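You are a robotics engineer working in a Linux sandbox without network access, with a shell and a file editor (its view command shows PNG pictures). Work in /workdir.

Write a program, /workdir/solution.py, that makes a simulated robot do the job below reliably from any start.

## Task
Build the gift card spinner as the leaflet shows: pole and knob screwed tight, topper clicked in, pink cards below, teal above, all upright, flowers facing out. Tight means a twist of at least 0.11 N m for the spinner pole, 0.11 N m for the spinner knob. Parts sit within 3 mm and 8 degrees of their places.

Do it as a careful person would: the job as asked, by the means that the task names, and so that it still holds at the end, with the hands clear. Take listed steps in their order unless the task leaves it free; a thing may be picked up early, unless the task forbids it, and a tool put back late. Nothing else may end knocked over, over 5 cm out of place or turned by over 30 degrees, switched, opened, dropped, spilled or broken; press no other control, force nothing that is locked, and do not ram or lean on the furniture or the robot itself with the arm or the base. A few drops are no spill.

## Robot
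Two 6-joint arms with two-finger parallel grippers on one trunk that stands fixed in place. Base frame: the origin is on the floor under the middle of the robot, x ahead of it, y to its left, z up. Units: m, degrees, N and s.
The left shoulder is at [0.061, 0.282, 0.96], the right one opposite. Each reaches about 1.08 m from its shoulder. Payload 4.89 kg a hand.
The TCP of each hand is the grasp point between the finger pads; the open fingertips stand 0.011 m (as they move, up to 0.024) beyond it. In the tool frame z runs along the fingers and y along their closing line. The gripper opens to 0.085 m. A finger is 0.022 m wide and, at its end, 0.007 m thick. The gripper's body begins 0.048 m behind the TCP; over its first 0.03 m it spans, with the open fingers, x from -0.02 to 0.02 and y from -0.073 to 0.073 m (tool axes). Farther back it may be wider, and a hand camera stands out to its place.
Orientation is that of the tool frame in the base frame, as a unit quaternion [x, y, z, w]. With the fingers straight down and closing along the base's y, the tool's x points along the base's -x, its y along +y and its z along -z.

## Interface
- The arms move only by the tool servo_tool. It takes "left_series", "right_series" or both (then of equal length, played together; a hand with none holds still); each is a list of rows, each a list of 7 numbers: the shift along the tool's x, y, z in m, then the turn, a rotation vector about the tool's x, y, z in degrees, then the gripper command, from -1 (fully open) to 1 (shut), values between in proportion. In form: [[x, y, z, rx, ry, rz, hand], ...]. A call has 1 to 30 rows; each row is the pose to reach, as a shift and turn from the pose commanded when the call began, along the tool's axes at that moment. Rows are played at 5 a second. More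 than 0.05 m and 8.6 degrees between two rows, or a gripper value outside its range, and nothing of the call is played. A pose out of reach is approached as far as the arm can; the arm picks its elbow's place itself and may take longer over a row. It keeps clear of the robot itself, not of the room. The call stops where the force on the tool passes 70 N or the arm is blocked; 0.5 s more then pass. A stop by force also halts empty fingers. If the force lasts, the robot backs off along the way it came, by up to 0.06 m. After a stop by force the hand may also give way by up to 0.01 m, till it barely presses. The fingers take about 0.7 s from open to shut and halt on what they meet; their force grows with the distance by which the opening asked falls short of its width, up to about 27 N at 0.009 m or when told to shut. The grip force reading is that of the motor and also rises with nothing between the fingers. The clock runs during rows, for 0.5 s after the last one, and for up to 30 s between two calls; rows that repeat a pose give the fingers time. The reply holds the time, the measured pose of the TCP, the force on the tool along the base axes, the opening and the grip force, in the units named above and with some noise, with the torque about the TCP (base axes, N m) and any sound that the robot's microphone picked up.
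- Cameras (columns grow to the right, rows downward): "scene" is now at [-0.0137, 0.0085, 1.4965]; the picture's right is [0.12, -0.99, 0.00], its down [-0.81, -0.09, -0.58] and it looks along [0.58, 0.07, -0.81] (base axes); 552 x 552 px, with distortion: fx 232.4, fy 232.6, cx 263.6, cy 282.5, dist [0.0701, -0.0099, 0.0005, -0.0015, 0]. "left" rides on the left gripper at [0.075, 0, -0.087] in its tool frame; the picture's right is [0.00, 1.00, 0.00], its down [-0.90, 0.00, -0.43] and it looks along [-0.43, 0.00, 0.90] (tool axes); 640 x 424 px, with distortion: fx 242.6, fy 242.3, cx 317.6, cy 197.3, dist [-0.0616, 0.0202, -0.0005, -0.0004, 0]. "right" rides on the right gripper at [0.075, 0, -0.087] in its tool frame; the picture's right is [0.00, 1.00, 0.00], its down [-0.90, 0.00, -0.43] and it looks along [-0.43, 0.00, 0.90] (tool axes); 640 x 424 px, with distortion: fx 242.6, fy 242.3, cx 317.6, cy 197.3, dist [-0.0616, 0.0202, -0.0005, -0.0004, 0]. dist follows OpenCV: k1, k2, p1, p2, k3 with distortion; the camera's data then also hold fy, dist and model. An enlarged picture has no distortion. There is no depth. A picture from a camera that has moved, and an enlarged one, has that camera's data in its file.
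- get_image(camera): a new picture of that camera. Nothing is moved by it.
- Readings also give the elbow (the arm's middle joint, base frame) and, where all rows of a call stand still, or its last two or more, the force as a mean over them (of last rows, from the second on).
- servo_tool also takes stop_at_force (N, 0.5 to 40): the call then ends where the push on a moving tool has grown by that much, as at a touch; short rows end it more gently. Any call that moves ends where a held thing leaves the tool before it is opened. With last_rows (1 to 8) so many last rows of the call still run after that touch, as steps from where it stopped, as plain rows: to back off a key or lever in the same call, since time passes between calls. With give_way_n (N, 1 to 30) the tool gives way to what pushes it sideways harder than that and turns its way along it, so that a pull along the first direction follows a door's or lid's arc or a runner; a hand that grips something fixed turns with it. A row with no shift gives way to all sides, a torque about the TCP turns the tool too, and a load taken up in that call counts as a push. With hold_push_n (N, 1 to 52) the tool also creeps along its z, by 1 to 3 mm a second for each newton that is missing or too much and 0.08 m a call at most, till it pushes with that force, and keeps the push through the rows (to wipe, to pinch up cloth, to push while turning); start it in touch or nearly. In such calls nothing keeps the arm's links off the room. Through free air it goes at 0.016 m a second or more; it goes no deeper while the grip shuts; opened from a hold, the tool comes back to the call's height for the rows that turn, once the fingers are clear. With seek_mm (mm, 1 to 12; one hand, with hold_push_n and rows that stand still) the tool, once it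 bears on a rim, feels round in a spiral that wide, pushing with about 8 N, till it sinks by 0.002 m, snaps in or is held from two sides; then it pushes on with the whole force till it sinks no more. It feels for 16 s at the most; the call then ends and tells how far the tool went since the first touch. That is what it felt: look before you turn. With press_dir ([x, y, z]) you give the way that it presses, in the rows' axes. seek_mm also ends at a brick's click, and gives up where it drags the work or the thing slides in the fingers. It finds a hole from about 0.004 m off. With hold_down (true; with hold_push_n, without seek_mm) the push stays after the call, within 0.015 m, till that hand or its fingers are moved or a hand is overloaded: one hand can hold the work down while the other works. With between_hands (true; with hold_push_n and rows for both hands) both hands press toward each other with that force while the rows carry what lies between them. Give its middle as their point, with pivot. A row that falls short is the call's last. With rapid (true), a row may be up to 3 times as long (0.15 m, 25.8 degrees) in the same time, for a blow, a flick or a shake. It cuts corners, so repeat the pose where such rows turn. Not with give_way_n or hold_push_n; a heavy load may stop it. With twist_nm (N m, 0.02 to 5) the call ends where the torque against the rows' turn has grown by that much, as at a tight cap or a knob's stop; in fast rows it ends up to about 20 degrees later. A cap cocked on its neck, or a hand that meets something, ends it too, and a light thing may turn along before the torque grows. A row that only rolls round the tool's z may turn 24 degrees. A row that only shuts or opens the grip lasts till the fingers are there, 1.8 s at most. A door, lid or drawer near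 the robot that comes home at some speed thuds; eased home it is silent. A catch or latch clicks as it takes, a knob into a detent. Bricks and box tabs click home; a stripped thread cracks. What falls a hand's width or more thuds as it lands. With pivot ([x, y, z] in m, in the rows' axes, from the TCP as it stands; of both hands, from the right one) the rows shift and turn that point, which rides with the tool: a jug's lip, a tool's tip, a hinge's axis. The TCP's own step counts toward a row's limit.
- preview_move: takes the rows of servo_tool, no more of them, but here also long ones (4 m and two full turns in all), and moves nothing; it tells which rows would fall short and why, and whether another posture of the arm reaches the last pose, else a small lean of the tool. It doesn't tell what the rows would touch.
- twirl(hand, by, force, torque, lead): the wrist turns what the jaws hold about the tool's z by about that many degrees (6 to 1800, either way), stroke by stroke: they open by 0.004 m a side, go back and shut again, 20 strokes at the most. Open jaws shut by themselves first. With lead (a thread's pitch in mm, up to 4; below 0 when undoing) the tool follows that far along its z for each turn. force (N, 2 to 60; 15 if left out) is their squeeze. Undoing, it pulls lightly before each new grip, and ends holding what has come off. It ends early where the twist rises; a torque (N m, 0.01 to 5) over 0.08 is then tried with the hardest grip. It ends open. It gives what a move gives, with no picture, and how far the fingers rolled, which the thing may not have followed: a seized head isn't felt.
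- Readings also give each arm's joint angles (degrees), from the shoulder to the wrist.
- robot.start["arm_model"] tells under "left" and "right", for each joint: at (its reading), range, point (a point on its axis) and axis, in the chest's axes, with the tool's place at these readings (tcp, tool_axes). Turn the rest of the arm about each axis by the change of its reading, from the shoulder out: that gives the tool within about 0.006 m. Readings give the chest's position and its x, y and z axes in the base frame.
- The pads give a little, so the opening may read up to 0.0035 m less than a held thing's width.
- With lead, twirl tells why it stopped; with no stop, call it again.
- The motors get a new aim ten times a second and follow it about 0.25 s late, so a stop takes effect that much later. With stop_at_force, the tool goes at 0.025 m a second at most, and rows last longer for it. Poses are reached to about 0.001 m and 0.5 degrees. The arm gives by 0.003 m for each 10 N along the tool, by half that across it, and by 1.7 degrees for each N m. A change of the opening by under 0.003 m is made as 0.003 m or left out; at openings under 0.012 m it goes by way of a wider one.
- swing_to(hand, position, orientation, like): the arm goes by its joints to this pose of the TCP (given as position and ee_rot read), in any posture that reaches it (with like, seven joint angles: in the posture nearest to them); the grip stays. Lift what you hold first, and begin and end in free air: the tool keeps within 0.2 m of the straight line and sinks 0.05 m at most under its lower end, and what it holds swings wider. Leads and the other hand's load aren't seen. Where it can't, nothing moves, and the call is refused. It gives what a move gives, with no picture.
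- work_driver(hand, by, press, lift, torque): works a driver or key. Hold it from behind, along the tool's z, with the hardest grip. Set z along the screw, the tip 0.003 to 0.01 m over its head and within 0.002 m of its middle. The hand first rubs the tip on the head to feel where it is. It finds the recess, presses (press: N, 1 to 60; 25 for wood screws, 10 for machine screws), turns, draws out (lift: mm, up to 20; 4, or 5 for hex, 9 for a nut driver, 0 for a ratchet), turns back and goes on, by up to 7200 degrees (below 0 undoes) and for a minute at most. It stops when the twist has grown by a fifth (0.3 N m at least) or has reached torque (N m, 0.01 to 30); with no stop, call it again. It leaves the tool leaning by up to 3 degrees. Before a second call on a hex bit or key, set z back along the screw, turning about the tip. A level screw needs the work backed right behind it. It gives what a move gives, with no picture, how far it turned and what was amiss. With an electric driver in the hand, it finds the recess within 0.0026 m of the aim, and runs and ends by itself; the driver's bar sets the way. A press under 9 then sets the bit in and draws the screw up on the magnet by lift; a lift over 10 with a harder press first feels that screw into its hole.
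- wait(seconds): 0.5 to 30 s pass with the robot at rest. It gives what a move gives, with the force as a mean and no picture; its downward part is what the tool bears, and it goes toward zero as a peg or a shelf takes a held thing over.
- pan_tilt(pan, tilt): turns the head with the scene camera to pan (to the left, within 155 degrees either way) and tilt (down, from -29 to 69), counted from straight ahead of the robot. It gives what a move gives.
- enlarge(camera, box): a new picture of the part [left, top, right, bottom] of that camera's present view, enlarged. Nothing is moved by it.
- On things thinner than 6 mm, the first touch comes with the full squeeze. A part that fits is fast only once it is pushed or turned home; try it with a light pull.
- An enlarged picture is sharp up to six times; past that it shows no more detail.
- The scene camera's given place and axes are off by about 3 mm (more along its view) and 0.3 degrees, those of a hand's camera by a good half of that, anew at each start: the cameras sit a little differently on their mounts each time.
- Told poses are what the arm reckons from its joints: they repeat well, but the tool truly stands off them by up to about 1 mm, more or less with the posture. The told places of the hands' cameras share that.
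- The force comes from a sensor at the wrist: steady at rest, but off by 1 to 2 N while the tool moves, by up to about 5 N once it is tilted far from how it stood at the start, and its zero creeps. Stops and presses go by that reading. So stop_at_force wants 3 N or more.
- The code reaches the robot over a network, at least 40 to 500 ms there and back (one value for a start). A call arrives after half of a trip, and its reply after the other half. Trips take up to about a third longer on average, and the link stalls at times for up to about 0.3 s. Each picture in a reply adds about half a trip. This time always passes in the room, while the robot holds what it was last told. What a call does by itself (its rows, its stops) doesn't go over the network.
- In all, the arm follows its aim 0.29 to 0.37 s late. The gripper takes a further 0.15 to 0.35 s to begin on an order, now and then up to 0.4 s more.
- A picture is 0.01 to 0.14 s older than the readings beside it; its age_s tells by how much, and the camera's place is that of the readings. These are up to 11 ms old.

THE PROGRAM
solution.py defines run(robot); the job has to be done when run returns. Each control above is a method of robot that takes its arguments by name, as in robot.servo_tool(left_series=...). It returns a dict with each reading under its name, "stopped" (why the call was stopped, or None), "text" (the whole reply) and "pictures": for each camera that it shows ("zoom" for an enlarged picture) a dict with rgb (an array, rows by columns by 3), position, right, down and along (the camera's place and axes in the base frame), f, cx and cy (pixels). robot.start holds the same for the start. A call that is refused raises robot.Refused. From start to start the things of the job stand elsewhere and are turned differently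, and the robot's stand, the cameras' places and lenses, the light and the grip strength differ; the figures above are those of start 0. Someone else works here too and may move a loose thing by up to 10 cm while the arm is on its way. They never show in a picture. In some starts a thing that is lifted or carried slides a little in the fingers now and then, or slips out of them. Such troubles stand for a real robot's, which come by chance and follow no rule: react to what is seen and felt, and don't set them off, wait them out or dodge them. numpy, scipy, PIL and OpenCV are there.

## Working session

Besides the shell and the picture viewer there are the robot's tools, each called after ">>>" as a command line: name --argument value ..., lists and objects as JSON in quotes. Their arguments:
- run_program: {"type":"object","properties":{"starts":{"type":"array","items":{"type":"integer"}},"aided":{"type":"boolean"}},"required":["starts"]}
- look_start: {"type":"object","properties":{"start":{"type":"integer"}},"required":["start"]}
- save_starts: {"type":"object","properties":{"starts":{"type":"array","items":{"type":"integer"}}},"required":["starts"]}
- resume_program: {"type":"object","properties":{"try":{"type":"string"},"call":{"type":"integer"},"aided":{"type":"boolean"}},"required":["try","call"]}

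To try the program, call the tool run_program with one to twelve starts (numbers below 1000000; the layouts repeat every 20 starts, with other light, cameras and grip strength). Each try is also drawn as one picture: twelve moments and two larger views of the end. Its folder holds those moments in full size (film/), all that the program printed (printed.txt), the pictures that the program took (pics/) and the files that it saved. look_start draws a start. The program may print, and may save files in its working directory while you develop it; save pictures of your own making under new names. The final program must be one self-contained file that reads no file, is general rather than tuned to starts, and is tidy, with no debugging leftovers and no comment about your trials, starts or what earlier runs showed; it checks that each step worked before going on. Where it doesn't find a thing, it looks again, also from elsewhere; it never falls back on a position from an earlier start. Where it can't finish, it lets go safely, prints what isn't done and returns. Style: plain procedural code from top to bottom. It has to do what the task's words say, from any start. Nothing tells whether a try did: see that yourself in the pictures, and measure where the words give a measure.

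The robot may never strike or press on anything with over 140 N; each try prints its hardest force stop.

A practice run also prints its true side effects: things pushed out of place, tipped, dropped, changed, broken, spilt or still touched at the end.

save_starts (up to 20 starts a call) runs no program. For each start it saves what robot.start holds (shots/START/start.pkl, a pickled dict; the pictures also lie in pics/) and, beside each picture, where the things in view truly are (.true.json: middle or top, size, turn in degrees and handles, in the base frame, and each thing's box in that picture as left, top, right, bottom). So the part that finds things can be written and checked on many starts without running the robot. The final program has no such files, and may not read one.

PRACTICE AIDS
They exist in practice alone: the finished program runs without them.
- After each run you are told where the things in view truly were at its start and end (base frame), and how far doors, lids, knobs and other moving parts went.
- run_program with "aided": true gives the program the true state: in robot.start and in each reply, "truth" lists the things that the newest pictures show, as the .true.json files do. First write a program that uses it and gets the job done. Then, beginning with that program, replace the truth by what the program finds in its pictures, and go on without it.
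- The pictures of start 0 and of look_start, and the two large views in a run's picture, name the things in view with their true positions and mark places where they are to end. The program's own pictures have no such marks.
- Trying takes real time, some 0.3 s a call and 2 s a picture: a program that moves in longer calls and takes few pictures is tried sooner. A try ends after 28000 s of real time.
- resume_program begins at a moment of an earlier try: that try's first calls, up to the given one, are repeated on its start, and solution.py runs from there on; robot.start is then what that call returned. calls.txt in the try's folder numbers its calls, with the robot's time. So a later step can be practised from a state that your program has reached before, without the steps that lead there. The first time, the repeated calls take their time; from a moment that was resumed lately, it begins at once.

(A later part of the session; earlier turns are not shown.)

```bash
cd /workdir && cat dev/log.py | head -120; wc -l runs/023_start118/log.txt; grep -n -i "setback\|DROP\|built\|refus" runs/023_start118/log.txt | cut -c1-200 | head -60
```

```text
# ================= dev logging
import json as _json, time as _time, traceback as _tb, pickle as _pickle
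np.set_printoptions(precision=4, suppress=True, linewidth=200)
_LOG = {'n': 0, 'v': 0, 't0': _time.time(), 'truth': {}}
_NAMES = {'spinner foot':'foot','bearing ring':'ring','card carousel':'carousel','spinner pole':'pole','spinner knob':'knob','price topper':'topper','gift card pack':'card','sign block':'block'}
def log(*a):
    with open('log.txt', 'a') as f:
        print('[%d %.0fs]' % (_LOG['n'], STATE['reading'].get('time_s', 0) if STATE else 0), *a, file=f)
def brief(p): 
    y, pi = tool_angles(p); return '(%.4f %.4f %.4f y%.1f p%.1f)' % (*p[:3, 3], y, pi)
def tb(p): return '(%.4f %.4f %.4f x%.1f t%.1f/%.0f)' % (*p[:3, 3], heading(p[:3, 0]), np.degrees(np.arccos(np.clip(p[2, 2], -1, 1))), heading(p[:3, 2]))
def mm(v): return '[' + ' '.join('%.1f' % (1000 * x) for x in v) + ']'
_call = call
def call(control, **kw):
    _LOG['n'] += 1
    r = _call(control, **kw)
    _LOG['last'] = r
    extra = [l for l in r['text'].split('\n') if not l.startswith(('left_', 'right_', 'chest', 'head', 'time_s')) and 'joints allow' not in l and l.strip()]
    extra = [e.replace('the force on the tool changed by as much as was asked', 'TOUCH').split('; the commanded pose')[0] for e in extra]
    if control != 'enlarge' and (r['stopped'] or extra): log('   reply', control, [e[:230] for e in extra] or r['stopped'], {k: v for k, v in r.items() if 'sound' in k} or '')
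    return r
_look = look
def look(hand, points=None):
    v = _look(hand, points); r = _LOG['last']
    d = {k: np.array(x).tolist() for k, x in r['pictures']['zoom'].items() if k not in ('rgb', 'model')}
    d['read'] = {k: x for k, x in STATE['reading'].items() if k.startswith(('left_', 'right_', 'time'))}
    d.update(truth=r.get('truth'), side=hand, mount=STATE[hand]['mount'].tolist(), table=np.array(STATE[hand]['table colour']).tolist(), call=_LOG['n'])
    _LOG['v'] += 1; v['n'] = _LOG['n']; v['truth'] = r.get('truth') or []
    _json.dump(d, open('v%03d.json' % _LOG['n'], 'w'))
    return v
def _things(): return [dict(kind=t['kind'], pose=t['pose'].tolist(), state=t['state']) for t in STATE['things']]
_fit = fit
def fit(shape, pose, views, freedoms, others=(), **kw):
    q, m = _fit(shape, pose, views, freedoms, others, **kw)
    _LOG['fit'] = (pose, q, m)
    return q, m
_measure = measure
def measure(things, views, freedoms, least=SEEN):
    before = _things()
    m = _measure(things, views, freedoms, least); p, q, _ = _LOG['fit']
    if not views: return m
    t = things[0]; d = inverse(p) @ q; move = (q - p)[:3, 3]
    if t['state'] == 'held': move = tool_of(t['hand'])[:3, :3].T @ move
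    tr = [x for x in views[0]['truth'] if _NAMES.get(x['name']) == ('card' if t['kind'] in CARDS else t['kind'])]
    mid = middle_of(t['kind'], q); tr = min(tr, key=lambda x: np.linalg.norm(x['centre'] - mid)) if tr else None
    log('  fit', t['state'], t['kind'] + '+%d' % (len(things) - 1) * (len(things) > 1), 'v%d' % views[0]['n'], tb(q), 'd', mm(move), '%.1fdeg' % np.degrees(Rotation.from_matrix(d[:3, :3]).magnitude()), 'mark %.2f' % m + '!' * (m <= least),
        'true%s t%d' % (mm(tr['centre'] - mid), tr['tilt']) if tr else '')
    with open('fits.jsonl', 'a') as f: print(_json.dumps(dict(views=[v['n'] for v in views], which=[i for i, x in enumerate(STATE['things']) if among(x, things)], first=[x is t for x in STATE['things']].index(True), before=before, slots=np.array(STATE['slots']).tolist(), motion=(q @ inverse(p)).tolist(), mark=m, freedoms=np.array(freedoms).tolist())), file=f)
    return m
_search = search
def search(kind, views, *a, **kw):
    f = _search(kind, views, *a, **kw)
    tr = {tuple(x['centre']) for v in views for x in v['truth'] if _NAMES.get(x['name']) == ('card' if kind in CARDS else kind)}
    err = lambda x: '%.0f' % (1000 * min(np.linalg.norm(c - middle_of(kind, x['pose'])) for c in tr)) if tr else ''
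    log('  search', kind, 'v%d-%d' % (views[0]['n'], views[-1]['n']), [(np.round(middle_of(kind, x['pose']), 3).tolist(), round(float(x['mark']), 2), err(x)) for x in sorted(f, key=lambda x: -x['mark'])[:min(COUNTS[kind], 2) + 1]])
    return f
_calibrate = calibrate
def calibrate(hand):
    _calibrate(hand); log('  mount', hand, mm(STATE[hand]['mount'][:3, 3]), '%.2f' % _LOG['fit'][2])
_play = play
def play(hand, poses, **options):
    s = _play(hand, poses, **options)
    if options: log('  play', {k: v for k, v in options.items() if k != 'press_dir'}, 'off', mm((tool_of(hand) - poses[-1])[:3, 3]), 'F', STATE['reading'][hand + '_contact_force'], 'M', STATE['reading'][hand + '_moment'])
    return s
_follow = follow
def follow(hand, poses):
    try: _follow(hand, poses)
    except Trouble:
        log('  FOLLOW', len(poses), brief(poses[0]), brief(poses[-1]), 'at', brief(tool_of(hand)), _LOG['last']['text'].replace('\n', ' | ')); raise
_set_opening = set_opening
def set_opening(hand, opening):
    _set_opening(hand, opening)
    if opening < width_of(hand) - .003: log('  grip %.4f' % width_of(hand), STATE['reading'][hand + '_gripper_force'], 'F', STATE['reading'][hand + '_contact_force'])
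_carry = carry
def carry(way):
    t = way['thing']
    log('CARRY', t['kind'], t['state'], way['hand'], brief(t['pose'] @ way['grip']), '->', 'SPINNER' if way['host'] else 'table', brief(way['tool']), 'cost %.1f' % way['cost'])
    return _carry(way)
_prw = right_way_round
def right_way_round(thing, view):
    kind, pose = thing['kind'], thing['pose']
    extra = np.round(seam_strengths(pose, view), 3) if kind == 'knob' else '-' if kind in CARDS else ''
    r = _prw(thing, view)
    if r is not pose or len(extra): log('  way round', r is not pose, extra, thing.get('checked', ''))
    return r
_take_stock = take_stock
def take_stock():
    _pickle.dump({k: ({a: b for a, b in v.items() if a != 'pictures'} if k == 'reading' else v) for k, v in STATE.items() if k not in ('robot', 'variants')}, open('s%03d.pkl' % _LOG['n'], 'wb'))
    _take_stock()
_attempt = attempt
def attempt(step, *a):
    def logged():
        try: step(*a)
        except (Trouble, STATE['robot'].Refused) as e:
            log('TROUBLE', step.__name__, e); _LOG['troubles'] = _LOG.get('troubles', 0) + 1
            if _LOG['troubles'] > MOST_TROUBLES: raise RuntimeError('dev: too many troubles')
            raise
    return _attempt(logged)
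_find_in_place = find_in_place
def find_in_place(kind, views):
    f = _find_in_place(kind, views); log('  in place', kind, [(tb(x['pose']), round(x['mark'], 2)) for x in f]); return f
_search_strays = search_strays
def search_strays(kind, views, place):
    f = _search_strays(kind, views, place)
    tr = {(tuple(x['centre']), x['tilt']) for v in views for x in v['truth'] if _NAMES.get(x['name']) == ('card' if kind in CARDS else kind) and apart(x['centre'], place) < .08}
    log('  STRAY', kind, [v['n'] for v in views], place, [(np.round(middle_of(kind, x['pose']), 3).tolist(), int(np.degrees(np.arccos(x['pose'][2, 2]))), round(float(x['mark']), 2)) for x in sorted(f, key=lambda x: -x['mark'])[:2]], 'true', tr)
    return f
_way_to_drag = way_to_drag
def way_to_drag(thing):
    w = _way_to_drag(thing); log('DRAG', thing['kind'], tb(thing['pose']), '%.1f' % w['cost'], *([w['hand'], brief(w['tool']), w['step']] if w['cost'] < np.inf else [])); return w
MOST_TROUBLES = 7
_run = run
def run(robot):
    try: _run(robot)
    except Exception:
        log(_tb.format_exc()); print('EXC', _tb.format_exc().strip().split('\n')[-1])
    log('END built', len(things_that_are('built')), 'real %.0f' % (_time.time() - _LOG['t0']))
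644 runs/023_start118/log.txt
37:[66 166s]   fit built foot v66 (0.6137 0.1499 0.7400 x0.0 t0.0/0) d [1.7 -0.1 0.0] 0.0deg mark 0.61 true[-1.7 0.1 -3.0] t0
38:[66 166s]   fit built foot v66 (0.6137 0.1499 0.7400 x0.0 t0.0/0) d [0.0 -0.0 0.0] 0.0deg mark 0.61 true[-1.7 0.1 -3.0] t0
49:[73 179s]   fit built foot v73 (0.6139 0.1502 0.7400 x0.0 t0.0/0) d [0.2 0.3 0.0] 0.0deg mark 0.61 true[-1.9 -0.2 -3.0] t0
50:[73 179s]   fit built foot v73 (0.6139 0.1502 0.7400 x0.0 t0.0/0) d [0.0 -0.0 0.0] 0.0deg mark 0.61 true[-1.9 -0.2 -3.0] t0
65:[88 212s]   fit built foot+1 v88 (0.6130 0.1501 0.7400 x0.0 t0.0/0) d [-0.9 -0.1 0.0] 0.0deg mark 0.61 true[-1.0 -0.1 -3.0] t0
66:[88 212s]   fit built foot+1 v88 (0.6130 0.1501 0.7400 x0.0 t0.0/0) d [0.0 -0.0 0.0] 0.0deg mark 0.61 true[-1.0 -0.1 -3.0] t0
69:[93 225s]   fit built foot+1 v93 (0.6128 0.1499 0.7400 x0.0 t0.0/0) d [-0.1 -0.2 0.0] 0.0deg mark 0.64 true[-0.8 0.1 -3.0] t0
70:[93 225s]   fit built foot+1 v93 (0.6128 0.1499 0.7400 x0.0 t0.0/0) d [-0.0 0.0 0.0] 0.0deg mark 0.64 true[-0.8 0.1 -3.0] t0
80:[107 259s] DROP pole (0.7888 -0.0923 0.9277 y2.2 p0.2) axis [array([0.613, 0.15 ])]
81:[108 260s] TROUBLE next_step forced drop
83:[137 316s]   fit built carousel v124 (0.6128 0.1490 0.7680 x29.6 t0.0/0) d [0.0 -0.0 0.0] 0.1deg mark 0.59 true[0.2 0.0 0.0] t0
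84:[137 316s]   fit built foot+2 v124 (0.6124 0.1489 0.7400 x0.0 t0.0/0) d [-0.4 -0.1 0.0] 0.0deg mark 0.52 true[-0.4 1.1 -3.0] t0
113:[161 392s]   fit built foot+2 v161 (0.6139 0.1495 0.7400 x0.0 t0.0/0) d [1.5 0.6 0.0] 0.0deg mark 0.49 true[-1.9 0.5 -3.0] t0
114:[161 392s]   fit built carousel v161 (0.6139 0.1495 0.7680 x29.8 t0.0/0) d [0.0 -0.0 0.0] 0.2deg mark 0.58 true[-0.9 -0.5 0.0] t0
115:[161 392s]   fit built foot+2 v161 (0.6139 0.1496 0.7400 x0.0 t0.0/0) d [-0.0 0.0 0.0] 0.0deg mark 0.49 true[-1.9 0.4 -3.0] t0
118:[166 402s]   fit built foot+2 v166 (0.6140 0.1494 0.7400 x0.0 t0.0/0) d [0.1 -0.2 0.0] 0.0deg mark 0.52 true[-2.0 0.6 -3.0] t0
119:[166 402s]   fit built carousel v166 (0.6140 0.1494 0.7680 x29.7 t0.0/0) d [0.0 0.0 0.0] 0.1deg mark 0.64 true[-1.0 0.6 0.0] t0
120:[166 402s]   fit built foot+2 v166 (0.6140 0.1494 0.7400 x0.0 t0.0/0) d [0.0 0.0 0.0] 0.0deg mark 0.52 true[-2.0 0.6 -3.0] t0
126:[176 528s]   fit built foot+2 v176 (0.6137 0.1495 0.7400 x0.0 t0.0/0) d [-0.2 0.1 0.0] 0.0deg mark 0.54 true[-1.7 0.5 -3.0] t0
127:[176 528s]   fit built carousel v176 (0.6137 0.1495 0.7680 x29.7 t0.0/0) d [0.0 0.0 0.0] 0.0deg mark 0.67 true[-0.7 0.5 0.0] t0
128:[176 528s]   fit built foot+2 v176 (0.6137 0.1495 0.7400 x0.0 t0.0/0) d [0.0 0.0 0.0] 0.0deg mark 0.54 true[-1.7 0.5 -3.0] t0
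144:[190 559s]   fit built foot+3 v190 (0.6108 0.1494 0.7400 x0.0 t0.0/0) d [-3.0 -0.2 0.0] 0.0deg mark 0.49 true[1.2 0.6 -3.0] t0
145:[190 559s]   fit built carousel v190 (0.6108 0.1494 0.7680 x29.3 t0.0/0) d [-0.0 -0.0 0.0] 0.4deg mark 0.51 true[2.2 0.6 0.0] t0
146:[190 559s]   fit built foot+3 v190 (0.6108 0.1494 0.7400 x0.0 t0.0/0) d [-0.0 0.0 0.0] 0.0deg mark 0.51 true[1.2 0.6 -3.0] t0
148:[195 569s]   fit built foot+3 v195 (0.6104 0.1493 0.7400 x0.0 t0.0/0) d [-0.4 -0.1 0.0] 0.0deg mark 0.52 true[1.6 0.7 -3.0] t0
149:[195 569s]   fit built carousel v195 (0.6104 0.1493 0.7680 x29.2 t0.0/0) d [0.0 0.0 0.0] 0.1deg mark 0.52 true[1.6 0.7 0.0] t0
150:[195 569s]   fit built foot+3 v195 (0.6104 0.1493 0.7400 x0.0 t0.0/0) d [0.0 -0.0 0.0] 0.0deg mark 0.54 true[1.6 0.7 -3.0] t0
167:[208 593s]   fit built foot+4 v208 (0.6121 0.1485 0.7400 x0.0 t0.0/0) d [1.7 -0.8 0.0] 0.0deg mark 0.49 true[-0.1 1.5 -3.0] t0
168:[208 593s]   fit built carousel+1 v208 (0.6121 0.1485 0.7680 x30.5 t0.0/0) d [0.0 0.0 0.0] 1.2deg mark 0.46 true[-0.1 1.5 0.0] t0
169:[208 593s]   fit built foot+4 v208 (0.6121 0.1485 0.7400 x0.0 t0.0/0) d [-0.0 -0.0 0.0] 0.0deg mark 0.51 true[-0.1 1.5 -3.0] t0
172:[213 603s]   fit built foot+4 v213 (0.6118 0.1484 0.7400 x0.0 t0.0/0) d [-0.3 -0.1 0.0] 0.0deg mark 0.50 true[0.2 1.6 -3.0] t0
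173:[213 603s]   fit built carousel+1 v213 (0.6118 0.1484 0.7680 x30.5 t0.0/0) d [0.0 0.0 0.0] 0.0deg mark 0.50 true[1.2 1.6 0.0] t0
174:[213 603s]   fit built foot+4 v213 (0.6118 0.1484 0.7400 x0.0 t0.0/0) d [-0.0 0.0 0.0] 0.0deg mark 0.52 true[0.2 1.6 -3.0] t0
191:[228 632s]   fit built foot+5 v228 (0.6147 0.1502 0.7400 x0.0 t0.0/0) d [2.9 1.8 0.0] 0.0deg mark 0.51 true[-2.7 -0.2 -3.0] t0
192:[228 632s]   fit built carousel+2 v228 (0.6147 0.1502 0.7680 x30.6 t0.0/0) d [0.0 0.0 0.0] 0.0deg mark 0.46 true[-1.7 -0.2 0.0] t0
193:[228 632s]   fit built foot+5 v228 (0.6147 0.1502 0.7400 x0.0 t0.0/0) d [-0.0 0.0 0.0] 0.0deg mark 0.53 true[-2.7 -0.2 -3.0] t0
196:[233 642s]   fit built foot+5 v233 (0.6143 0.1503 0.7400 x0.0 t0.0/0) d [-0.3 0.1 0.0] 0.0deg mark 0.51 true[-2.3 -0.3 -3.0] t0
197:[233 642s]   fit built carousel+2 v233 (0.6143 0.1503 0.7680 x30.5 t0.0/0) d [-0.0 0.0 0.0] 0.1deg mark 0.46 true[-1.3 -0.3 0.0] t0
198:[233 642s]   fit built foot+5 v233 (0.6143 0.1503 0.7400 x0.0 t0.0/0) d [-0.0 0.0 0.0] 0.0deg mark 0.53 true[-2.3 -0.3 -3.0] t0
209:[243 663s] DROP pink (0.7214 -0.1536 0.9248 y37.3 p9.9) axis [array([0.614, 0.15 ])]
210:[244 664s] TROUBLE next_step forced drop
212:[273 722s]   fit built carousel+3 v251 (0.6117 0.1482 0.7680 x30.7 t0.0/0) d [0.0 0.0 0.0] 0.2deg mark 0.46 true[1.3 1.8 0.0] t0
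213:[273 722s]   fit built foot+6 v251 (0.6127 0.1487 0.7400 x0.0 t0.0/0) d [1.0 0.5 0.0] 0.0deg mark 0.53 true[-0.7 1.3 -3.0] t0
283:[333 878s]   fit built foot+6 v333 (0.6137 0.1512 0.7400 x0.0 t0.0/0) d [1.1 2.5 0.0] 0.0deg mark 0.43 true[-1.7 -1.2 -3.0] t0
284:[333 878s]   fit built carousel+3 v333 (0.6137 0.1512 0.7680 x30.4 t0.0/0) d [-0.0 0.0 0.0] 0.3deg mark 0.38 true[-0.7 -1.2 0.0] t0
285:[333 878s]   fit built foot+6 v333 (0.6133 0.1509 0.7400 x0.0 t0.0/0) d [-0.4 -0.4 0.0] 0.0deg mark 0.44 true[-1.3 -0.9 -3.0] t0
288:[338 888s]   fit built foot+6 v338 (0.6132 0.1508 0.7400 x0.0 t0.0/0) d [-0.1 -0.1 0.0] 0.0deg mark 0.49 true[-1.2 -0.8 -3.0] t0
289:[338 888s]   fit built carousel+3 v338 (0.6132 0.1508 0.7680 x30.4 t0.0/0) d [0.0 0.0 0.0] 0.0deg mark 0.45 true[-1.2 -0.8 0.0] t0
290:[338 888s]   fit built foot+6 v338 (0.6132 0.1508 0.7400 x0.0 t0.0/0) d [0.0 -0.0 0.0] 0.0deg mark 0.50 true[-1.2 -0.8 -3.0] t0
308:[353 916s]   fit built foot+7 v353 (0.6137 0.1496 0.7400 x0.0 t0.0/0) d [0.5 -1.1 0.0] 0.0deg mark 0.34 true[-1.7 0.4 -3.0] t0
309:[353 916s]   fit built carousel+4 v353 (0.6137 0.1496 0.7680 x32.1 t0.0/0) d [0.0 0.0 0.0] 1.7deg mark 0.29! true[-1.7 0.4 0.0] t0
310:[353 916s]   fit built foot+7 v353 (0.6137 0.1497 0.7400 x0.0 t0.0/0) d [-0.0 0.0 0.0] 0.0deg mark 0.35 true[-1.7 0.3 -3.0] t0
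313:[358 929s]   fit built foot+7 v358 (0.6138 0.1504 0.7400 x0.0 t0.0/0) d [0.1 0.8 0.0] 0.0deg mark 0.34 true[-1.8 -0.4 -3.0] t0
314:[358 929s]   fit built carousel+4 v358 (0.6138 0.1504 0.7680 x30.6 t0.0/0) d [0.0 -0.0 0.0] 0.2deg mark 0.29! true[-1.8 -0.4 0.0] t0
315:[358 929s]   fit built foot+7 v358 (0.6138 0.1505 0.7400 x0.0 t0.0/0) d [-0.0 0.0 0.0] 0.0deg mark 0.35 true[-1.8 -0.5 -3.0] t0
330:[374 991s] DROP knob (0.6732 -0.0424 0.8706 y-57.3 p-0.0) axis [array([0.614, 0.15 ])]
331:[375 992s] TROUBLE next_step forced drop
333:[403 1045s]   fit built carousel v390 (0.6126 0.1484 0.8830 x29.1 t0.0/0) d [-0.0 0.0 0.0] 1.0deg mark 0.40 true[0.4 1.6 0.0] t0
334:[403 1045s]   fit built carousel+4 v390 (0.6126 0.1484 0.7680 x31.1 t0.0/0) d [0.0 0.0 0.0] 0.7deg mark 0.36 true[-0.6 1.6 0.0] t0
335:[403 1045s]   fit built foot+8 v390 (0.6125 0.1493 0.7400 x0.0 t0.0/0) d [-0.1 0.9 0.0] 0.0deg mark 0.47 true[-0.5 0.7 -3.0] t0
```

```bash
cd /workdir && cat src/a_head.py src/d_track.py src/f_move.py src/g_survey.py
```

```text
"""Builds the gift card spinner: ring, carousel, pole, pink cards, carousel, knob, teal cards, topper.

Every part is a small 3-D model whose edges are fitted to the hand cameras' pictures, on the table,
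in the fingers and on the spinner. Moves are checked against the arms' reach and against all things
seen. Lengths are in m, angles in degrees, poses are 4 x 4 matrices in the base frame.
"""
import functools
import itertools

import cv2
import numpy as np
from scipy import ndimage
from scipy.spatial import ConvexHull, cKDTree
from scipy.spatial.transform import Rotation
from scipy.special import expit

TABLE = 0.74
HANDS = {"left": 1, "right": -1}
X, Y, Z = np.eye(3)
WIDE = 0.085

# What the program knows: the robot, its last reading, the things and obstacles seen, and each hand's state.
STATE = {}


class Trouble(Exception):
    """A step did not work; the text says what was seen or felt."""


# ---------------------------------------------------------------- poses

def turn(axis, angle):
    return cv2.Rodrigues(np.radians(angle) * np.asarray(axis, float))[0]


def frame(position=(0, 0, 0), axes=np.eye(3)):
    pose = np.eye(4)
    pose[:3, :3], pose[:3, 3] = axes, position
    return pose


def apply(pose, points):
    return np.asarray(points) @ pose[:3, :3].T + pose[:3, 3]


def inverse(pose):
    return np.linalg.inv(pose)


def wrap(angle, period=360):
    return (angle + period / 2) % period - period / 2


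def heading(direction):
    return np.degrees(np.arctan2(direction[1], direction[0]))


def elevation(direction):
    return np.degrees(np.arctan2(direction[2], np.hypot(direction[0], direction[1])))


def apart(a, b):
    return np.hypot(a[0] - b[0], a[1] - b[1])


def tool_pose(position, yaw=0, pitch=0):
    """The jaws close level; with pitch above 0 the fingers lean away from the camera's side."""
    return frame(position, turn(Z, yaw) @ turn(Y, 180 - pitch))


def tool_angles(pose):
    yaw = wrap(heading(pose[:3, 1]) - 90)
    return yaw, np.degrees(np.arctan2(pose[:3, 2] @ turn(Z, yaw) @ X, -pose[2, 2]))


# ---------------------------------------------------------------- keeping track of things

# The marks above which a thing counts as found in a survey, as seen in a close picture, and as plain to see.
FOUND, SEEN, PLAIN = 0.22, 0.3, 0.48


def among(thing, things):
    return any(thing is other for other in things)


def things_that_are(state, *kinds):
    """The things that are "loose", "held" or "built" in, of these kinds or of any."""
    return [thing for thing in STATE["things"] if thing["state"] == state and thing["kind"] in (kinds or COUNTS)]


def spinner_parts():
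    """What is built, from the foot up."""
    return sorted(things_that_are("built"), key=lambda thing: thing["pose"][2, 3])


def tier_of(carousel):
    return [carousel] + [card for card in things_that_are("built", *CARDS) if card["host"] is carousel]


def in_holder(thing):
    return thing["kind"] in CARDS and np.allclose(thing["pose"][2, 2:], [1, TABLE + STANCES["pink"][0][1]], atol=1e-4)


def note_slot(card):
    """Notes that a holder has a slot where the card stands."""
    STATE["slots"] = [slot for slot in STATE["slots"] if apart(slot[:3, 3], card["pose"][:3, 3]) > 0.035]
    STATE["slots"].append(card["pose"])


def measure(things, views, freedoms, least=SEEN):
    """Fits the things, as one body, to the pictures. Gives the mark, and moves them if it is over the least."""
    pose = things[0]["pose"]
    shape = joined([MODELS[thing["kind"]] for thing in things], [inverse(pose) @ thing["pose"] for thing in things])
    others = occluders([thing for thing in STATE["things"] if not among(thing, things)], STATE["slots"], pose[:3, 3])
    found, mark = fit(shape, pose, views, freedoms, others, rounds=4, rivals=2 * len(freedoms) - 1)
    if mark > least:
        for thing in things:
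            thing["pose"] = found @ inverse(pose) @ thing["pose"]
    return mark


def seam_strengths(pose, view):
    """How plainly the knob shows its seam where it is to be, 20 mm from the threaded end, and 20 mm from the other."""
    facing = heading(apply(inverse(pose), view["pose"][:3, 3]))
    heights = np.linspace(0.012, 0.024, 81)
    points = [[turn(Z, facing + angle) @ [0.0138, 0, height] for height in heights] for angle in range(-50, 51, 2)]
    light = lookup(view["image"], project(view, apply(pose, points))).mean(2)
    line = np.abs(ndimage.uniform_filter1d(light - ndimage.median_filter(light, (1, 13)), 7, axis=0)).mean(0)
    return [line[np.abs(heights - height) < 0.0013].max() for height in (0.02, 0.016)]


def card_way_round(card, view):
    """The card's pose, with its faces or its ends swapped if need be. It is "checked" once its flower has been seen,
    for its plain back doesn't tell which end is up."""
    pose = card["pose"]
    before = apply(inverse(pose), view["pose"][:3, 3])[0]
    if card.get("checked") or abs(before) < 0.03:
        return pose
    front, back = (pose, pose @ frame(axes=turn(Z, 180)))[::int(np.sign(before))]
    ends = [front, front @ other_end(card["kind"])]
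    freedoms = [shift(pose[:3, 1], 0.002), shift(pose[:3, 2], 0.004)]
    marks = [fit(FLOWER, end, [view], freedoms, rounds=2)[1] for end in ends]
    card["checked"] = max(marks) > 0.4
    return ends[np.argmax(marks)] if card["checked"] else back


def right_way_round(thing, view):
    """The thing's pose, turned round if a close picture shows that its ends or faces were mistaken."""
    kind, pose = thing["kind"], thing["pose"]
    if kind == "knob":
        here, there = seam_strengths(pose, view)
        return pose @ other_end(kind) if there > here else pose
    if kind in CARDS:
        return card_way_round(thing, view)
    if kind == "topper" and pose[2, 2] < 0.9:
        fits = [fit(MODELS[kind], start, [view], level_freedoms(kind, pose, 0.008, 8))
                for start in likenesses(kind, pose)]
        return fits[1][0] if fits[1][1] > fits[0][1] else pose
    return pose


# ---------------------------------------------------------------- moving and looking

def call(control, **arguments):
    reply = getattr(STATE["robot"], control)(**arguments)
    if "left_position" in reply:
        STATE["reading"] = reply
    return reply


def tool_of(hand):
    reading = STATE["reading"]
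    return frame(reading[hand + "_position"], Rotation.from_quat(reading[hand + "_ee_rot"]).as_matrix())


def width_of(hand):
    return min(STATE["reading"][hand + "_grip_width"], WIDE)


def load_of(hand):
    """The shape of what the hand holds, and its pose in the tool frame."""
    for thing in things_that_are("held"):
        if thing["hand"] == hand:
            return MODELS[thing["kind"]], thing["held"]
    return None


def play(hand, poses, **options):
    """Moves the tool through the poses. Gives the reason if the robot stopped on the way."""
    start, command = tool_of(hand), 1 - 2 * STATE[hand]["opening"] / WIDE
    while poses:
        count = 30 if len(poses) <= 23 else 20
        steps = [inverse(start) @ pose for pose in poses[:count]]
        rows = [[*step[:3, 3], *Rotation.from_matrix(step[:3, :3]).as_rotvec(degrees=True), command] for step in steps]
        stopped = call("servo_tool", **{hand + "_series": np.array(rows).tolist()}, **options)["stopped"]
        if stopped:
            return stopped
        start, poses = poses[:count][-1], poses[count:]
    return None


def follow(hand, poses):
    """Moves through the poses and comes to rest at the last. After a push the arm is under tension, and the first
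    move falls short by as much; so what is left is made up once."""
    goal = poses[-1]
    for _ in range(2):
        stopped = play(hand, poses + [goal] * 2)
        if stopped:
            raise Trouble(f"the {hand} hand was stopped: {stopped}")
        if np.linalg.norm(tool_of(hand)[:3, 3] - goal[:3, 3]) < 0.012:
            return
        poses = between(hand, tool_of(hand), goal, 0.01)
    raise Trouble(f"the {hand} hand fell short of its goal")


def glide(hand, goal, step=0.03):
    follow(hand, between(hand, tool_of(hand), goal, step))


def creep(hand, goal, force=5):
    """Moves slowly toward the goal. Gives the reason if the tool met something on the way."""
    start = tool_of(hand)
    rows = int(np.linalg.norm(goal[:3, 3] - start[:3, 3]) / 0.003) + 1
    return play(hand, [frame(place, goal[:3, :3]) for place in np.linspace(start[:3, 3], goal[:3, 3], rows + 1)[1:]]
                + [goal], stop_at_force=force)


def travel(hand, goal):
    other = "left" if hand == "right" else "right"
    if apart(tool_of(other)[:3, 3], parking(other)[:3, 3]) > 0.02 and not np.allclose(goal, parking(hand)):
        travel(other, parking(other))
    follow(hand, route(hand, tool_of(hand), goal, width_of(hand), load_of(hand)))


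def parking(hand):
    return tool_pose([0.42, 0.5 * HANDS[hand], 1.08])


def set_opening(hand, opening):
    STATE[hand]["opening"] = min(opening, WIDE)
    play(hand, [tool_of(hand)])


def raised(pose, height):
    return frame(height * Z) @ pose


def camera_axes(picture):
    return Rotation.from_matrix(np.transpose([picture["right"], picture["down"], picture["along"]])).as_matrix()


def look(hand, points=None):
    """An enlarged picture that takes in the points, or all that is seen before the fingers."""
    state, box, load = STATE[hand], [106, 0, 534, 284], load_of(hand)
    solids = hand_model(round(width_of(hand) * 1000))["solids"][:-2]
    if points is None:
        solids = solids + ([planes @ inverse(load[1]) for planes in load[0]["solids"]] if load else [])
    else:
        pixels = project({**state["lens"], "into": inverse(tool_of(hand) @ state["mount"])}, points)
        middle = np.clip((pixels.min(0) + pixels.max(0)) / 2, [54, 36], [586, 388])
        half = np.maximum(0.55 * np.ptp(pixels, axis=0) + 12, [54, 36])
        box = [int(value) for value in np.clip([*middle - half, *middle + half], 0, [640, 424] * 2)]
    picture = call("enlarge", camera=hand, box=box)["pictures"]["zoom"]
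    tool = frame(tool_of(hand)[:3, 3], camera_axes(picture) @ state["mount"][:3, :3].T)
    view = make_view(picture, tool, state["mount"], solids, state["table colour"])
    state["table colour"] = view["table_colour"]
    return view


def look_at(hand, *things):
    for thing in things_that_are("held"):
        thing["pose"] = tool_of(thing["hand"]) @ thing["held"]
    return look(hand, np.vstack([apply(thing["pose"], MODELS[thing["kind"]]["probes"]) for thing in things]))


# ---------------------------------------------------------------- getting to know the table

# Where the left hand stands to survey the table (x, y, yaw, pitch); the right hand stands opposite.
LOOKOUTS = [(0.6, 0.08, 0, 0), (0.58, 0.36, 0, 5), (0.78, 0.34, 0, 5), (0.8, 0.38, -130, 0), (0.75, 0.1, -50, 0)]


def view_from(hand, x, y, yaw=0, pitch=0):
    tool = within_reach(hand, tool_pose([x, y * HANDS[hand], 1.08], yaw * HANDS[hand], pitch))
    while clearance(hand, tool, WIDE, obstacles(), load_of(hand)) < ROOM and tool[0, 3] > 0.4:
        tool[0, 3] -= 0.01
    travel(hand, tool)
    return look(hand)


def views_round(place):
    """Close pictures of a place from four sides."""
    hand, views = min(HANDS, key=lambda hand: apart(place, arm_base(hand)) + bool(load_of(hand))), []
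    for yaw in heading(place - arm_base(hand)) + np.array([-125, -45, 45, 125]):
        tool = within_reach(hand, tool_pose(place, yaw, 12) @ frame(-0.13 * Z))
        while clearance(hand, tool, WIDE, obstacles(), load_of(hand)) < 1.2 * ROOM and tool[2, 3] < 1.1:
            tool = within_reach(hand, raised(tool, 0.01))
        travel(hand, tool)
        views.append(look(hand))
    return views


def survey(variant):
    """Pictures of the whole table, taken from other places for each variant."""
    views = []
    for hand in HANDS:
        if not load_of(hand):
            set_opening(hand, WIDE)
        views += [view_from(hand, x - 0.04 * variant, y + 0.07 * variant, yaw + 25 * variant, pitch)
                  for x, y, yaw, pitch in LOOKOUTS]
    return views


def calibrate(hand):
    """Finds how the hand's camera truly sits, from a picture of the open finger pads."""
    set_opening(hand, WIDE)
    for lookout in LOOKOUTS:
        view_from(hand, *lookout)
        view = {**look(hand, apply(tool_of(hand), PADS["points"])), "hand": ([], np.eye(4))}
        freedoms = [shift(axis, 0.005) for axis in view["tool"][:3, :3].T]
        tool, mark = max((fit(PADS, view["tool"] @ frame(depth * Z), [view], freedoms, rounds=4)
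                          for depth in (-0.004, 0, 0.004)), key=lambda result: result[1])
        if mark > 0.45:
            STATE[hand]["mount"] = inverse(tool) @ view["pose"]
            return
    raise Trouble(f"the {hand} camera does not show its fingers")


def missing():
    kinds = [thing["kind"] for thing in STATE["things"]]
    return {kind: count - kinds.count(kind) for kind, count in COUNTS.items() if kinds.count(kind) < count}


def forget(thing):
    STATE["things"] = [other for other in STATE["things"] if other is not thing]


def refute(thing):
    """Forgets a thing that is not as it seemed."""
    forget(thing)
    STATE["refuted"].append((thing["kind"], thing["pose"]))


def search_area():
    """The cells of the grid that an arm reaches and that no board covers."""
    cells = over_table(GRID.reshape(-1, 2), 0.001)
    area = np.min([np.linalg.norm(cells - arm_base(hand), axis=1) for hand in HANDS], axis=0) < 1.1
    for board in STATE["boards"]:
        area &= distances(*board, cells) > 0
    return area.reshape(GRID.shape[:2])


def find_spinner(views):
    """Shifts and turns what is built to where it is seen now. A bare foot that has been moved counts as loose again."""
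    built = spinner_parts()
    feet = best_matches(search("foot", views, [], search_area()), [], 1)
    if not feet:
        return False
    way = feet[0]["pose"][:3, 3] - built[0]["pose"][:3, 3]
    for thing in built:
        thing.update(pose=frame(way) @ thing["pose"],
                     state="loose" if len(built) == 1 and np.linalg.norm(way) > 0.02 else "built")
    for carousel in things_that_are("built", "carousel"):
        measure(tier_of(carousel), nearest_views(views, carousel["pose"][:3, 3]), [twist(Z, 45)])
    measure(built, nearest_views(views, built[-1]["pose"][:3, 3]), [shift(X, 0.004), shift(Y, 0.004)])
    return True


def find_in_place(kind, views):
    """The matches of the next part at its seats on the spinner, where it may have dropped in."""
    matches, yaws = [], range(0, 1 if kind in CARDS else MODELS[kind]["period"] or 1, 30)
    for host, seat in (goals[0] for goals in seats_for(kind)):
        seat = host["pose"] @ seat
        near, others = nearest_views(views, middle_of(kind, seat)), occluders(STATE["things"], [], seat[:3, 3])
        freedoms = [shift(X, 0.002), shift(Y, 0.002), shift(Z, 0.008)] + [twist(Z, 18)] * (len(yaws) > 1)
        pose, mark = max((fit(MODELS[kind], seat @ frame(axes=turn(Z, yaw)), near, freedoms, others, rivals=3)
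                          for yaw in yaws), key=lambda result: result[1])
        matches.append(match_at(kind, pose, mark) | {"on seat": True})
    return matches


def find(kind, count, views):
    """So many more things of a kind. One that has been lost and isn't plain to see at rest on the table or in its
    place is looked for from close by, at any angle."""
    matches = find_in_place(kind, views) if next_part() == kind else []
    found = best_matches(matches + search(kind, views, STATE["things"], search_area()), STATE["things"], count)
    if STATE["table"] is None or kind in ("foot", "block") or len(found) == count and found[-1]["mark"] > PLAIN:
        return found
    close = views_round(stray_place(kind, views))
    views += close
    matches += search_strays(kind, close, stray_place(kind, views))
    return best_matches(matches + search(kind, views, STATE["things"], search_area()), STATE["things"], count)


def take_stock():
    """Surveys the table, from more places if need be, till each thing that is missing or in doubt has been found."""
    views, new = [], []
    for _ in range(3):
        if not STATE["in doubt"] and set(missing()) <= {"block"}:
            break
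        views += survey(next(STATE["variants"]))
        STATE["boards"] = find_boards(views)
        STATE["things"] = [thing for thing in STATE["things"] if not among(thing, new)]
        if things_that_are("built") and not find_spinner(views):
            continue
        for thing in things_that_are("loose"):
            near = nearest_views(views, middle_of(thing["kind"], thing["pose"]))
            if near and measure([thing], near, level_freedoms(thing["kind"], thing["pose"], 0.003, 3), 1) < FOUND:
                forget(thing)
        known = list(STATE["things"])
        for kind, count in missing().items():
            STATE["things"] += find(kind, count, views)
        new = [thing for thing in STATE["things"] if not among(thing, known)]
        STATE["in doubt"] = False
    for card in filter(in_holder, new):
        card["pose"] = card["pose"] @ frame(axes=turn(Z, 180 * (card["pose"][0, 0] > 0)))
        note_slot(card)
    if STATE["in doubt"] or set(missing()) - {"block"}:
        raise Trouble("not to be found: " + (", ".join(missing()) or "the spinner"))
    if STATE["table"] is None:
        STATE["table"] = ConvexHull(footprints(obstacles()[len(STATE["boards"]):])).equations


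def begin(robot):
    STATE.update(robot=robot, reading=robot.start, things=[], boards=[], slots=[], refuted=[], table=None,
                 variants=itertools.cycle((0, 1, -1)))
    STATE["in doubt"] = True
    for hand in HANDS:
        picture = robot.start["pictures"][hand]
        STATE[hand] = {"opening": WIDE, "table colour": None, "dead ends": [],
                       "lens": {"f": picture["f"], "centre": np.array([picture["cx"], picture["cy"]])},
                       "mount": inverse(tool_of(hand)) @ frame(picture["position"], camera_axes(picture))}
```

```bash
cd /workdir && sed -n '209,306p' runs/023_start118/log.txt | grep -v "fit built" | cut -c1-210 | head -110
```

```text
[243 663s] DROP pink (0.7214 -0.1536 0.9248 y37.3 p9.9) axis [array([0.614, 0.15 ])]
[244 664s] TROUBLE next_step forced drop
[273 722s]   search foot v251-273 [([0.612, 0.148, 0.78], 0.46, '3'), ([0.651, 0.086, 0.78], 0.21, '75')]
[273 722s]   fit loose carousel v273 (0.6847 -0.1604 0.7400 x-3.0 t0.0/0) d [0.2 0.6 0.0] 0.1deg mark 0.57! true[-0.7 0.4 0.0] t0
[273 722s]   fit loose teal v271 (0.8611 -0.3395 0.7480 x165.4 t0.0/0) d [-0.2 -1.2 0.0] 1.0deg mark 0.70! true[-0.9 1.4 -0.1] t0
[273 722s]   fit loose teal v253 (0.6952 0.3558 0.7480 x-178.7 t0.0/0) d [-0.4 -0.1 0.0] 0.4deg mark 0.64! true[1.0 0.2 -0.1] t0
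[273 722s]   fit loose teal v268 (0.7278 -0.3029 0.7480 x165.4 t0.0/0) d [0.6 1.8 0.0] 0.0deg mark 0.78! true[-1.6 -0.1 -0.1] t0
[273 722s]   fit loose teal v253 (0.6039 0.3550 0.7480 x-178.5 t0.0/0) d [-0.1 -0.0 0.0] 0.5deg mark 0.68! true[0.3 -0.0 -0.1] t0
[273 722s]   fit loose topper v266 (0.5956 -0.3357 0.7485 x-106.3 t96.0/74) d [0.1 0.4 0.0] 0.0deg mark 0.73! true[-1.3 1.3 0.4] t96
[273 722s]   fit loose knob v258 (0.9189 0.2403 0.7540 x144.9 t90.0/145) d [-0.8 0.6 0.0] 0.3deg mark 0.62! true[1.8 0.3 0.0] t90
[273 722s]   fit loose block v273 (0.8314 -0.2051 0.7400 x0.0 t0.0/0) d [0.5 0.3 0.0] 0.4deg mark 0.51! true[-1.4 0.1 0.0] t0
[273 722s]   in place pink [('(0.6410 0.1013 0.7660 x-59.3 t0.0/0)', 0.27)]
[273 722s]   search pink v251-273 [([0.659, 0.178, 0.786], 0.59, '24'), ([0.585, 0.204, 0.786], 0.52, '26'), ([0.659, 0.178, 0.778], 0.46, '32')]
[273 722s] CARRY pink loose left (0.5847 0.2052 0.8214 y-60.2 p10.0) -> SPINNER (0.6397 0.1031 0.8454 y120.7 p10.0) cost 7.9
[278 743s]   fit loose pink v278 (0.5854 0.1947 0.7480 x123.4 t0.0/0) d [-0.0 -9.3 0.0] 3.5deg mark 0.33 true[0.7 -0.9 23.9] t0
[278 743s]   way round True - False
[278 743s]   fit loose pink v278 (0.5918 0.1880 0.7480 x-34.7 t0.0/0) d [6.4 -6.8 0.0] 21.9deg mark 0.37 true[-5.9 6.1 23.9] t0
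[278 743s] CARRY pink loose right (0.5864 0.1917 0.8178 y145.3 p-60.0) -> table (0.5756 -0.0368 0.7495 y30.0 p30.0) cost 109.6
[285 775s]   fit loose pink v285 (0.5889 0.1917 0.7480 x-51.0 t0.0/0) d [-2.8 3.8 0.0] 16.3deg mark 0.52 true[-3.0 2.4 23.9] t0
[285 775s]   way round False - False
[287 780s]   play {'stop_at_force': 5} off [-0.0 -0.1 -0.2] F [0.4, 1.6, -0.2] M [-0.28, -0.17, -0.16]
[288 780s]   fit loose pink v288 (0.5894 0.1950 0.7480 x-62.3 t0.0/0) d [0.5 3.2 0.0] 11.3deg mark 0.46 true[-3.5 -0.8 23.9] t0
[289 780s] TROUBLE next_step row 1 steps farther than a row can; nothing moved
[292 785s] CARRY pink loose right (0.5888 0.1961 0.8214 y-62.3 p10.0) -> table (0.7714 -0.3146 0.8214 y-14.5 p10.0) cost 10.1
[297 802s]   fit loose pink v297 (0.5914 0.1893 0.7480 x-40.6 t0.0/0) d [2.0 -5.7 0.0] 21.6deg mark 0.59 true[-5.6 4.8 23.9] t0
[297 802s]   way round False - False
[299 807s]   play {'stop_at_force': 5} off [-0.4 0.1 0.5] F [0.0, 0.2, 2.3] M [-0.15, 0.07, -0.03]
[300 807s]   fit loose pink v300 (0.5886 0.1903 0.7480 x-49.1 t0.0/0) d [-2.9 1.0 0.0] 8.5deg mark 0.58 true[-4.7 3.9 23.9] t2
[301 809s]   play {'stop_at_force': 5} off [0.3 0.2 -0.7] F [0.3, 0.3, 0.0] M [-0.09, 0.01, -0.02]
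[302 810s]   grip 0.0559 33.9 F [0.2, 0.4, 0.4]
[306 823s]   fit held pink v306 (0.7723 -0.3162 0.7783 x-12.4 t0.1/81) d [-1.4 -0.1 -0.0] 2.5deg mark 0.29 true[-6.5 2.1 23.5] t0
[306 823s]   fit held pink v306 (0.7638 -0.3139 0.7836 x-12.4 t0.0/-123) d [6.4 -0.0 -6.6] 2.4deg mark 0.30 true[2.1 -0.0 18.3] t0
[306 823s]   fit held pink v306 (0.7637 -0.3147 0.7836 x-10.3 t0.5/79) d [-0.2 -0.8 0.0] 2.2deg mark 0.30 true[2.0 0.4 18.3] t0
[306 823s]   fit held pink v306 (0.7669 -0.3147 0.7686 x-24.8 t0.0/-123) d [3.2 0.0 -6.2] 10.0deg mark 0.31 true[-1.0 0.8 33.2] t0
[306 823s]   fit held pink v306 (0.7669 -0.3148 0.7686 x-24.7 t0.1/91) d [-0.0 -0.1 0.0] 0.2deg mark 0.32 true[-1.0 0.8 33.2] t0
[306 823s]   fit held pink v306 (0.7786 -0.3179 0.7847 x-24.4 t2.6/162) d [-8.9 -0.1 -5.1] 9.9deg mark 0.52 true[-11.1 3.4 17.2] t0
[306 823s]   fit held pink v306 (0.7787 -0.3175 0.7847 x-24.1 t2.6/172) d [-0.1 0.4 -0.0] 0.6deg mark 0.53 true[-11.1 3.4 17.2] t0
[308 826s]   fit held pink v308 (0.7725 -0.3148 0.7784 x-14.6 t0.3/-96) d [0.5 -0.1 -0.0] 0.0deg mark 0.46 true[-9.6 1.1 17.5] t2
[308 826s]   fit held pink v308 (0.7726 -0.3147 0.7837 x-14.7 t0.3/-96) d [-0.2 -0.0 -5.2] 0.1deg mark 0.47 true[-9.8 1.0 12.2] t2
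[308 826s]   fit held pink v308 (0.7725 -0.3149 0.7837 x-14.4 t0.3/-97) d [0.1 -0.2 0.0] 0.3deg mark 0.47 true[-9.7 1.2 12.2] t2
[308 826s]   fit held pink v308 (0.7730 -0.3148 0.7776 x-14.6 t0.3/-96) d [-1.7 -0.0 -14.0] 0.0deg mark 0.45 true[-10.1 1.0 18.3] t2
[308 826s]   fit held pink v308 (0.7730 -0.3148 0.7776 x-14.6 t0.3/-96) d [0.0 -0.0 -0.0] 0.1deg mark 0.46 true[-10.1 1.0 18.3] t2
[308 826s]   fit held pink v308 (0.7671 -0.3142 0.7869 x-15.6 t8.0/-8) d [4.8 0.0 -9.1] 8.1deg mark 0.53 true[-9.6 1.0 9.4] t2
[308 826s]   fit held pink v308 (0.7672 -0.3140 0.7869 x-15.5 t8.0/-9) d [-0.0 0.1 -0.0] 0.1deg mark 0.53 true[-9.6 0.9 9.4] t2
[310 829s]   fit held pink v310 (0.7723 -0.3160 0.7780 x-15.5 t1.0/75) d [-0.3 -0.9 0.0] 1.3deg mark 0.55 true[-11.6 1.4 7.9] t5
[310 829s]   fit held pink v310 (0.7729 -0.3152 0.7775 x-14.7 t0.2/27) d [-0.8 0.0 0.5] 0.1deg mark 0.53 true[-12.2 1.2 8.3] t5
[310 829s]   fit held pink v310 (0.7729 -0.3154 0.7775 x-14.7 t0.2/31) d [0.0 -0.2 0.0] 0.0deg mark 0.53 true[-12.2 1.4 8.3] t5
[310 829s]   fit held pink v310 (0.7751 -0.3152 0.7750 x-14.7 t0.2/27) d [-6.0 -0.0 -10.9] 0.1deg mark 0.44 true[-14.3 1.2 10.9] t5
[310 829s]   fit held pink v310 (0.7748 -0.3161 0.7749 x-14.5 t0.2/0) d [0.1 -0.9 -0.0] 0.1deg mark 0.49 true[-14.1 2.2 10.9] t5
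[310 829s]   fit held pink v310 (0.7683 -0.3147 0.7837 x-13.5 t6.8/175) d [2.2 0.0 -6.6] 7.1deg mark 0.64 true[-2.9 0.4 2.4] t5
[310 829s]   fit held pink v310 (0.7679 -0.3165 0.7836 x-14.9 t7.1/161) d [0.2 -1.8 -0.0] 2.2deg mark 0.68 true[-2.7 1.0 2.5] t5
[312 835s]    reply servo_tool ['stopped in row 12 (right hand): TOUCH'] 
[312 835s]   play {'stop_at_force': 4} off [0.1 0.3 0.5] F [-0.2, 0.7, 0.4] M [-0.15, -0.07, -0.01]
[313 836s]   play {'stop_at_force': 4} off [0.1 0.0 1.4] F [-0.1, 0.7, 2.5] M [-0.18, -0.04, 0.0]
[315 840s] CARRY pink loose right (0.7739 -0.3153 0.8214 y165.5 p10.0) -> SPINNER (0.6397 0.1031 0.8454 y120.7 p10.0) cost 4.2
[319 849s]   fit loose pink v319 (0.7694 -0.3134 0.7480 x-13.8 t0.0/0) d [-3.3 1.6 0.0] 0.6deg mark 0.45 true[-0.5 0.4 -0.1] t0
[319 849s]   way round True - False
[319 849s]   fit loose pink v319 (0.7694 -0.3134 0.7480 x166.1 t0.0/0) d [-0.0 0.0 0.0] 0.0deg mark 0.78 true[-0.2 0.4 -0.1] t0
[319 849s] CARRY pink loose right (0.7681 -0.3131 0.8214 y-13.9 p10.0) -> SPINNER (0.6397 0.1031 0.8454 y120.7 p10.0) cost 3.5
[323 859s]   fit loose pink v323 (0.7711 -0.3138 0.7480 x166.3 t0.0/0) d [1.7 -0.4 0.0] 0.1deg mark 0.65 true[-1.9 0.7 -0.1] t0
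[323 859s]   way round False - True
[325 864s]   play {'stop_at_force': 5} off [0.5 -0.0 -0.7] F [0.0, 0.0, 0.6] M [-0.05, -0.01, 0.01]
[326 864s]   fit loose pink v326 (0.7714 -0.3136 0.7480 x166.5 t0.0/0) d [0.3 0.1 0.0] 0.2deg mark 0.61 true[-2.2 0.6 -0.1] t0
[327 866s]   play {'stop_at_force': 5} off [-0.2 -0.2 0.3] F [0.1, 0.0, 0.0] M [-0.05, -0.01, 0.0]
[328 868s]   grip 0.0559 33.9 F [-0.6, 0.0, 0.2]
[332 878s]   fit held pink v332 (0.6392 0.1042 0.8070 x-60.0 t0.3/-61) d [0.4 0.1 0.0] 0.2deg mark 0.65 true[-0.4 -0.9 -0.2] t0
[332 878s]   fit held pink v332 (0.6395 0.1038 0.8076 x-60.1 t0.3/-77) d [0.8 -0.0 -0.6] 0.4deg mark 0.68 true[-0.6 -0.5 -0.7] t0
[332 878s]   fit held pink v332 (0.6398 0.1040 0.8076 x-60.2 t0.5/-107) d [0.0 -0.3 0.0] 0.3deg mark 0.68 true[-0.8 -0.5 -0.7] t0
[332 878s]   fit held pink v332 (0.6343 0.1128 0.7946 x-60.0 t0.3/-77) d [-9.8 -0.0 -0.8] 0.2deg mark 0.40 true[4.6 -9.5 12.3] t0
[332 878s]   fit held pink v332 (0.6343 0.1129 0.7946 x-60.3 t0.4/-103) d [-0.0 -0.1 -0.0] 0.4deg mark 0.41 true[4.7 -9.4 12.3] t0
[332 878s]   fit held pink v332 (0.6395 0.1039 0.8075 x-60.1 t0.3/-80) d [0.8 -0.0 -0.6] 0.4deg mark 0.68 true[-0.6 -0.5 -0.7] t0
[332 878s]   fit held pink v332 (0.6398 0.1040 0.8075 x-60.2 t0.5/-113) d [0.0 -0.4 0.0] 0.3deg mark 0.68 true[-0.8 -0.6 -0.7] t0
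[335 885s]    reply servo_tool ['stopped in row 14 (right hand): TOUCH'] 
[335 885s]   play {'stop_at_force': 4} off [0.0 -0.2 1.7] F [-0.4, -0.2, 0.4] M [0.02, -0.02, 0.0]
[339 888s]   fit loose pink v339 (0.6395 0.1063 0.7720 x-59.6 t0.3/120) d [0.1 0.1 -0.0] 0.3deg mark 0.66 true[-0.5 -0.3 -0.1] t0
[339 888s]   fit loose pink v339 (0.6395 0.1063 0.7721 x-59.6 t0.3/120) d [0.0 0.0 0.1] 0.0deg mark 0.65 true[-0.5 -0.3 -0.2] t0
[339 888s]   fit loose pink v339 (0.6395 0.1063 0.7721 x-59.6 t0.3/120) d [0.0 0.0 -7.9] 0.0deg mark 0.66 true[-0.5 -0.3 -0.2] t0
[339 888s] CARRY carousel loose right (0.6845 -0.1609 0.7789 y-3.1 p0.0) -> SPINNER (0.6132 0.1508 0.9219 y30.4 p0.0) cost 2.3
[343 899s]   fit loose carousel v343 (0.6853 -0.1603 0.7400 x-2.7 t0.0/0) d [0.8 0.7 0.0] 0.4deg mark 0.46 true[-1.3 0.3 0.0] t0
[345 904s]    reply servo_tool ['stopped in row 12 (right hand): TOUCH'] 
[345 904s]   play {'stop_at_force': 5} off [0.1 0.7 2.4] F [-0.2, 0.3, 0.6] M [-0.04, 0.0, -0.02]
[346 904s]   fit loose carousel v346 (0.6852 -0.1601 0.7400 x-2.6 t0.0/0) d [-0.1 0.2 0.0] 0.1deg mark 0.46 true[-1.2 0.1 0.0] t0
[347 906s]   play {'stop_at_force': 5} off [0.4 0.7 2.2] F [-0.6, 0.5, 3.4] M [-0.07, 0.03, -0.03]
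[348 907s]   grip 0.0240 33.8 F [-0.2, -0.6, -0.1]
[352 916s]   fit held carousel v352 (0.6129 0.1497 0.9437 x29.8 t0.0/-160) d [0.1 -0.2 -0.0] 0.4deg mark 0.48 true[-0.9 0.3 0.3] t0
[352 916s]   fit held carousel v352 (0.6121 0.1495 0.9444 x29.8 t0.3/-64) d [0.9 -0.0 -0.7] 0.3deg mark 0.50 true[-0.1 0.6 -0.4] t0
[352 916s]   fit held carousel v352 (0.6121 0.1494 0.9444 x29.8 t0.5/-62) d [0.0 -0.1 -0.0] 0.3deg mark 0.51 true[-0.2 0.7 -0.4] t0
[352 916s]   fit held carousel v352 (0.6122 0.1495 0.9432 x29.8 t0.3/-64) d [0.8 -0.0 -14.5] 0.3deg mark 0.38 true[-0.2 0.6 0.8] t0
[352 916s]   fit held carousel v352 (0.6131 0.1499 0.9432 x29.8 t0.0/-84) d [-1.0 -0.1 0.0] 0.2deg mark 0.45 true[-1.1 0.1 0.8] t0
[352 916s]   fit held carousel v352 (0.6121 0.1495 0.9443 x29.8 t0.3/-97) d [0.9 -0.0 -0.6] 0.3deg mark 0.50 true[-0.1 0.6 -0.3] t0
```

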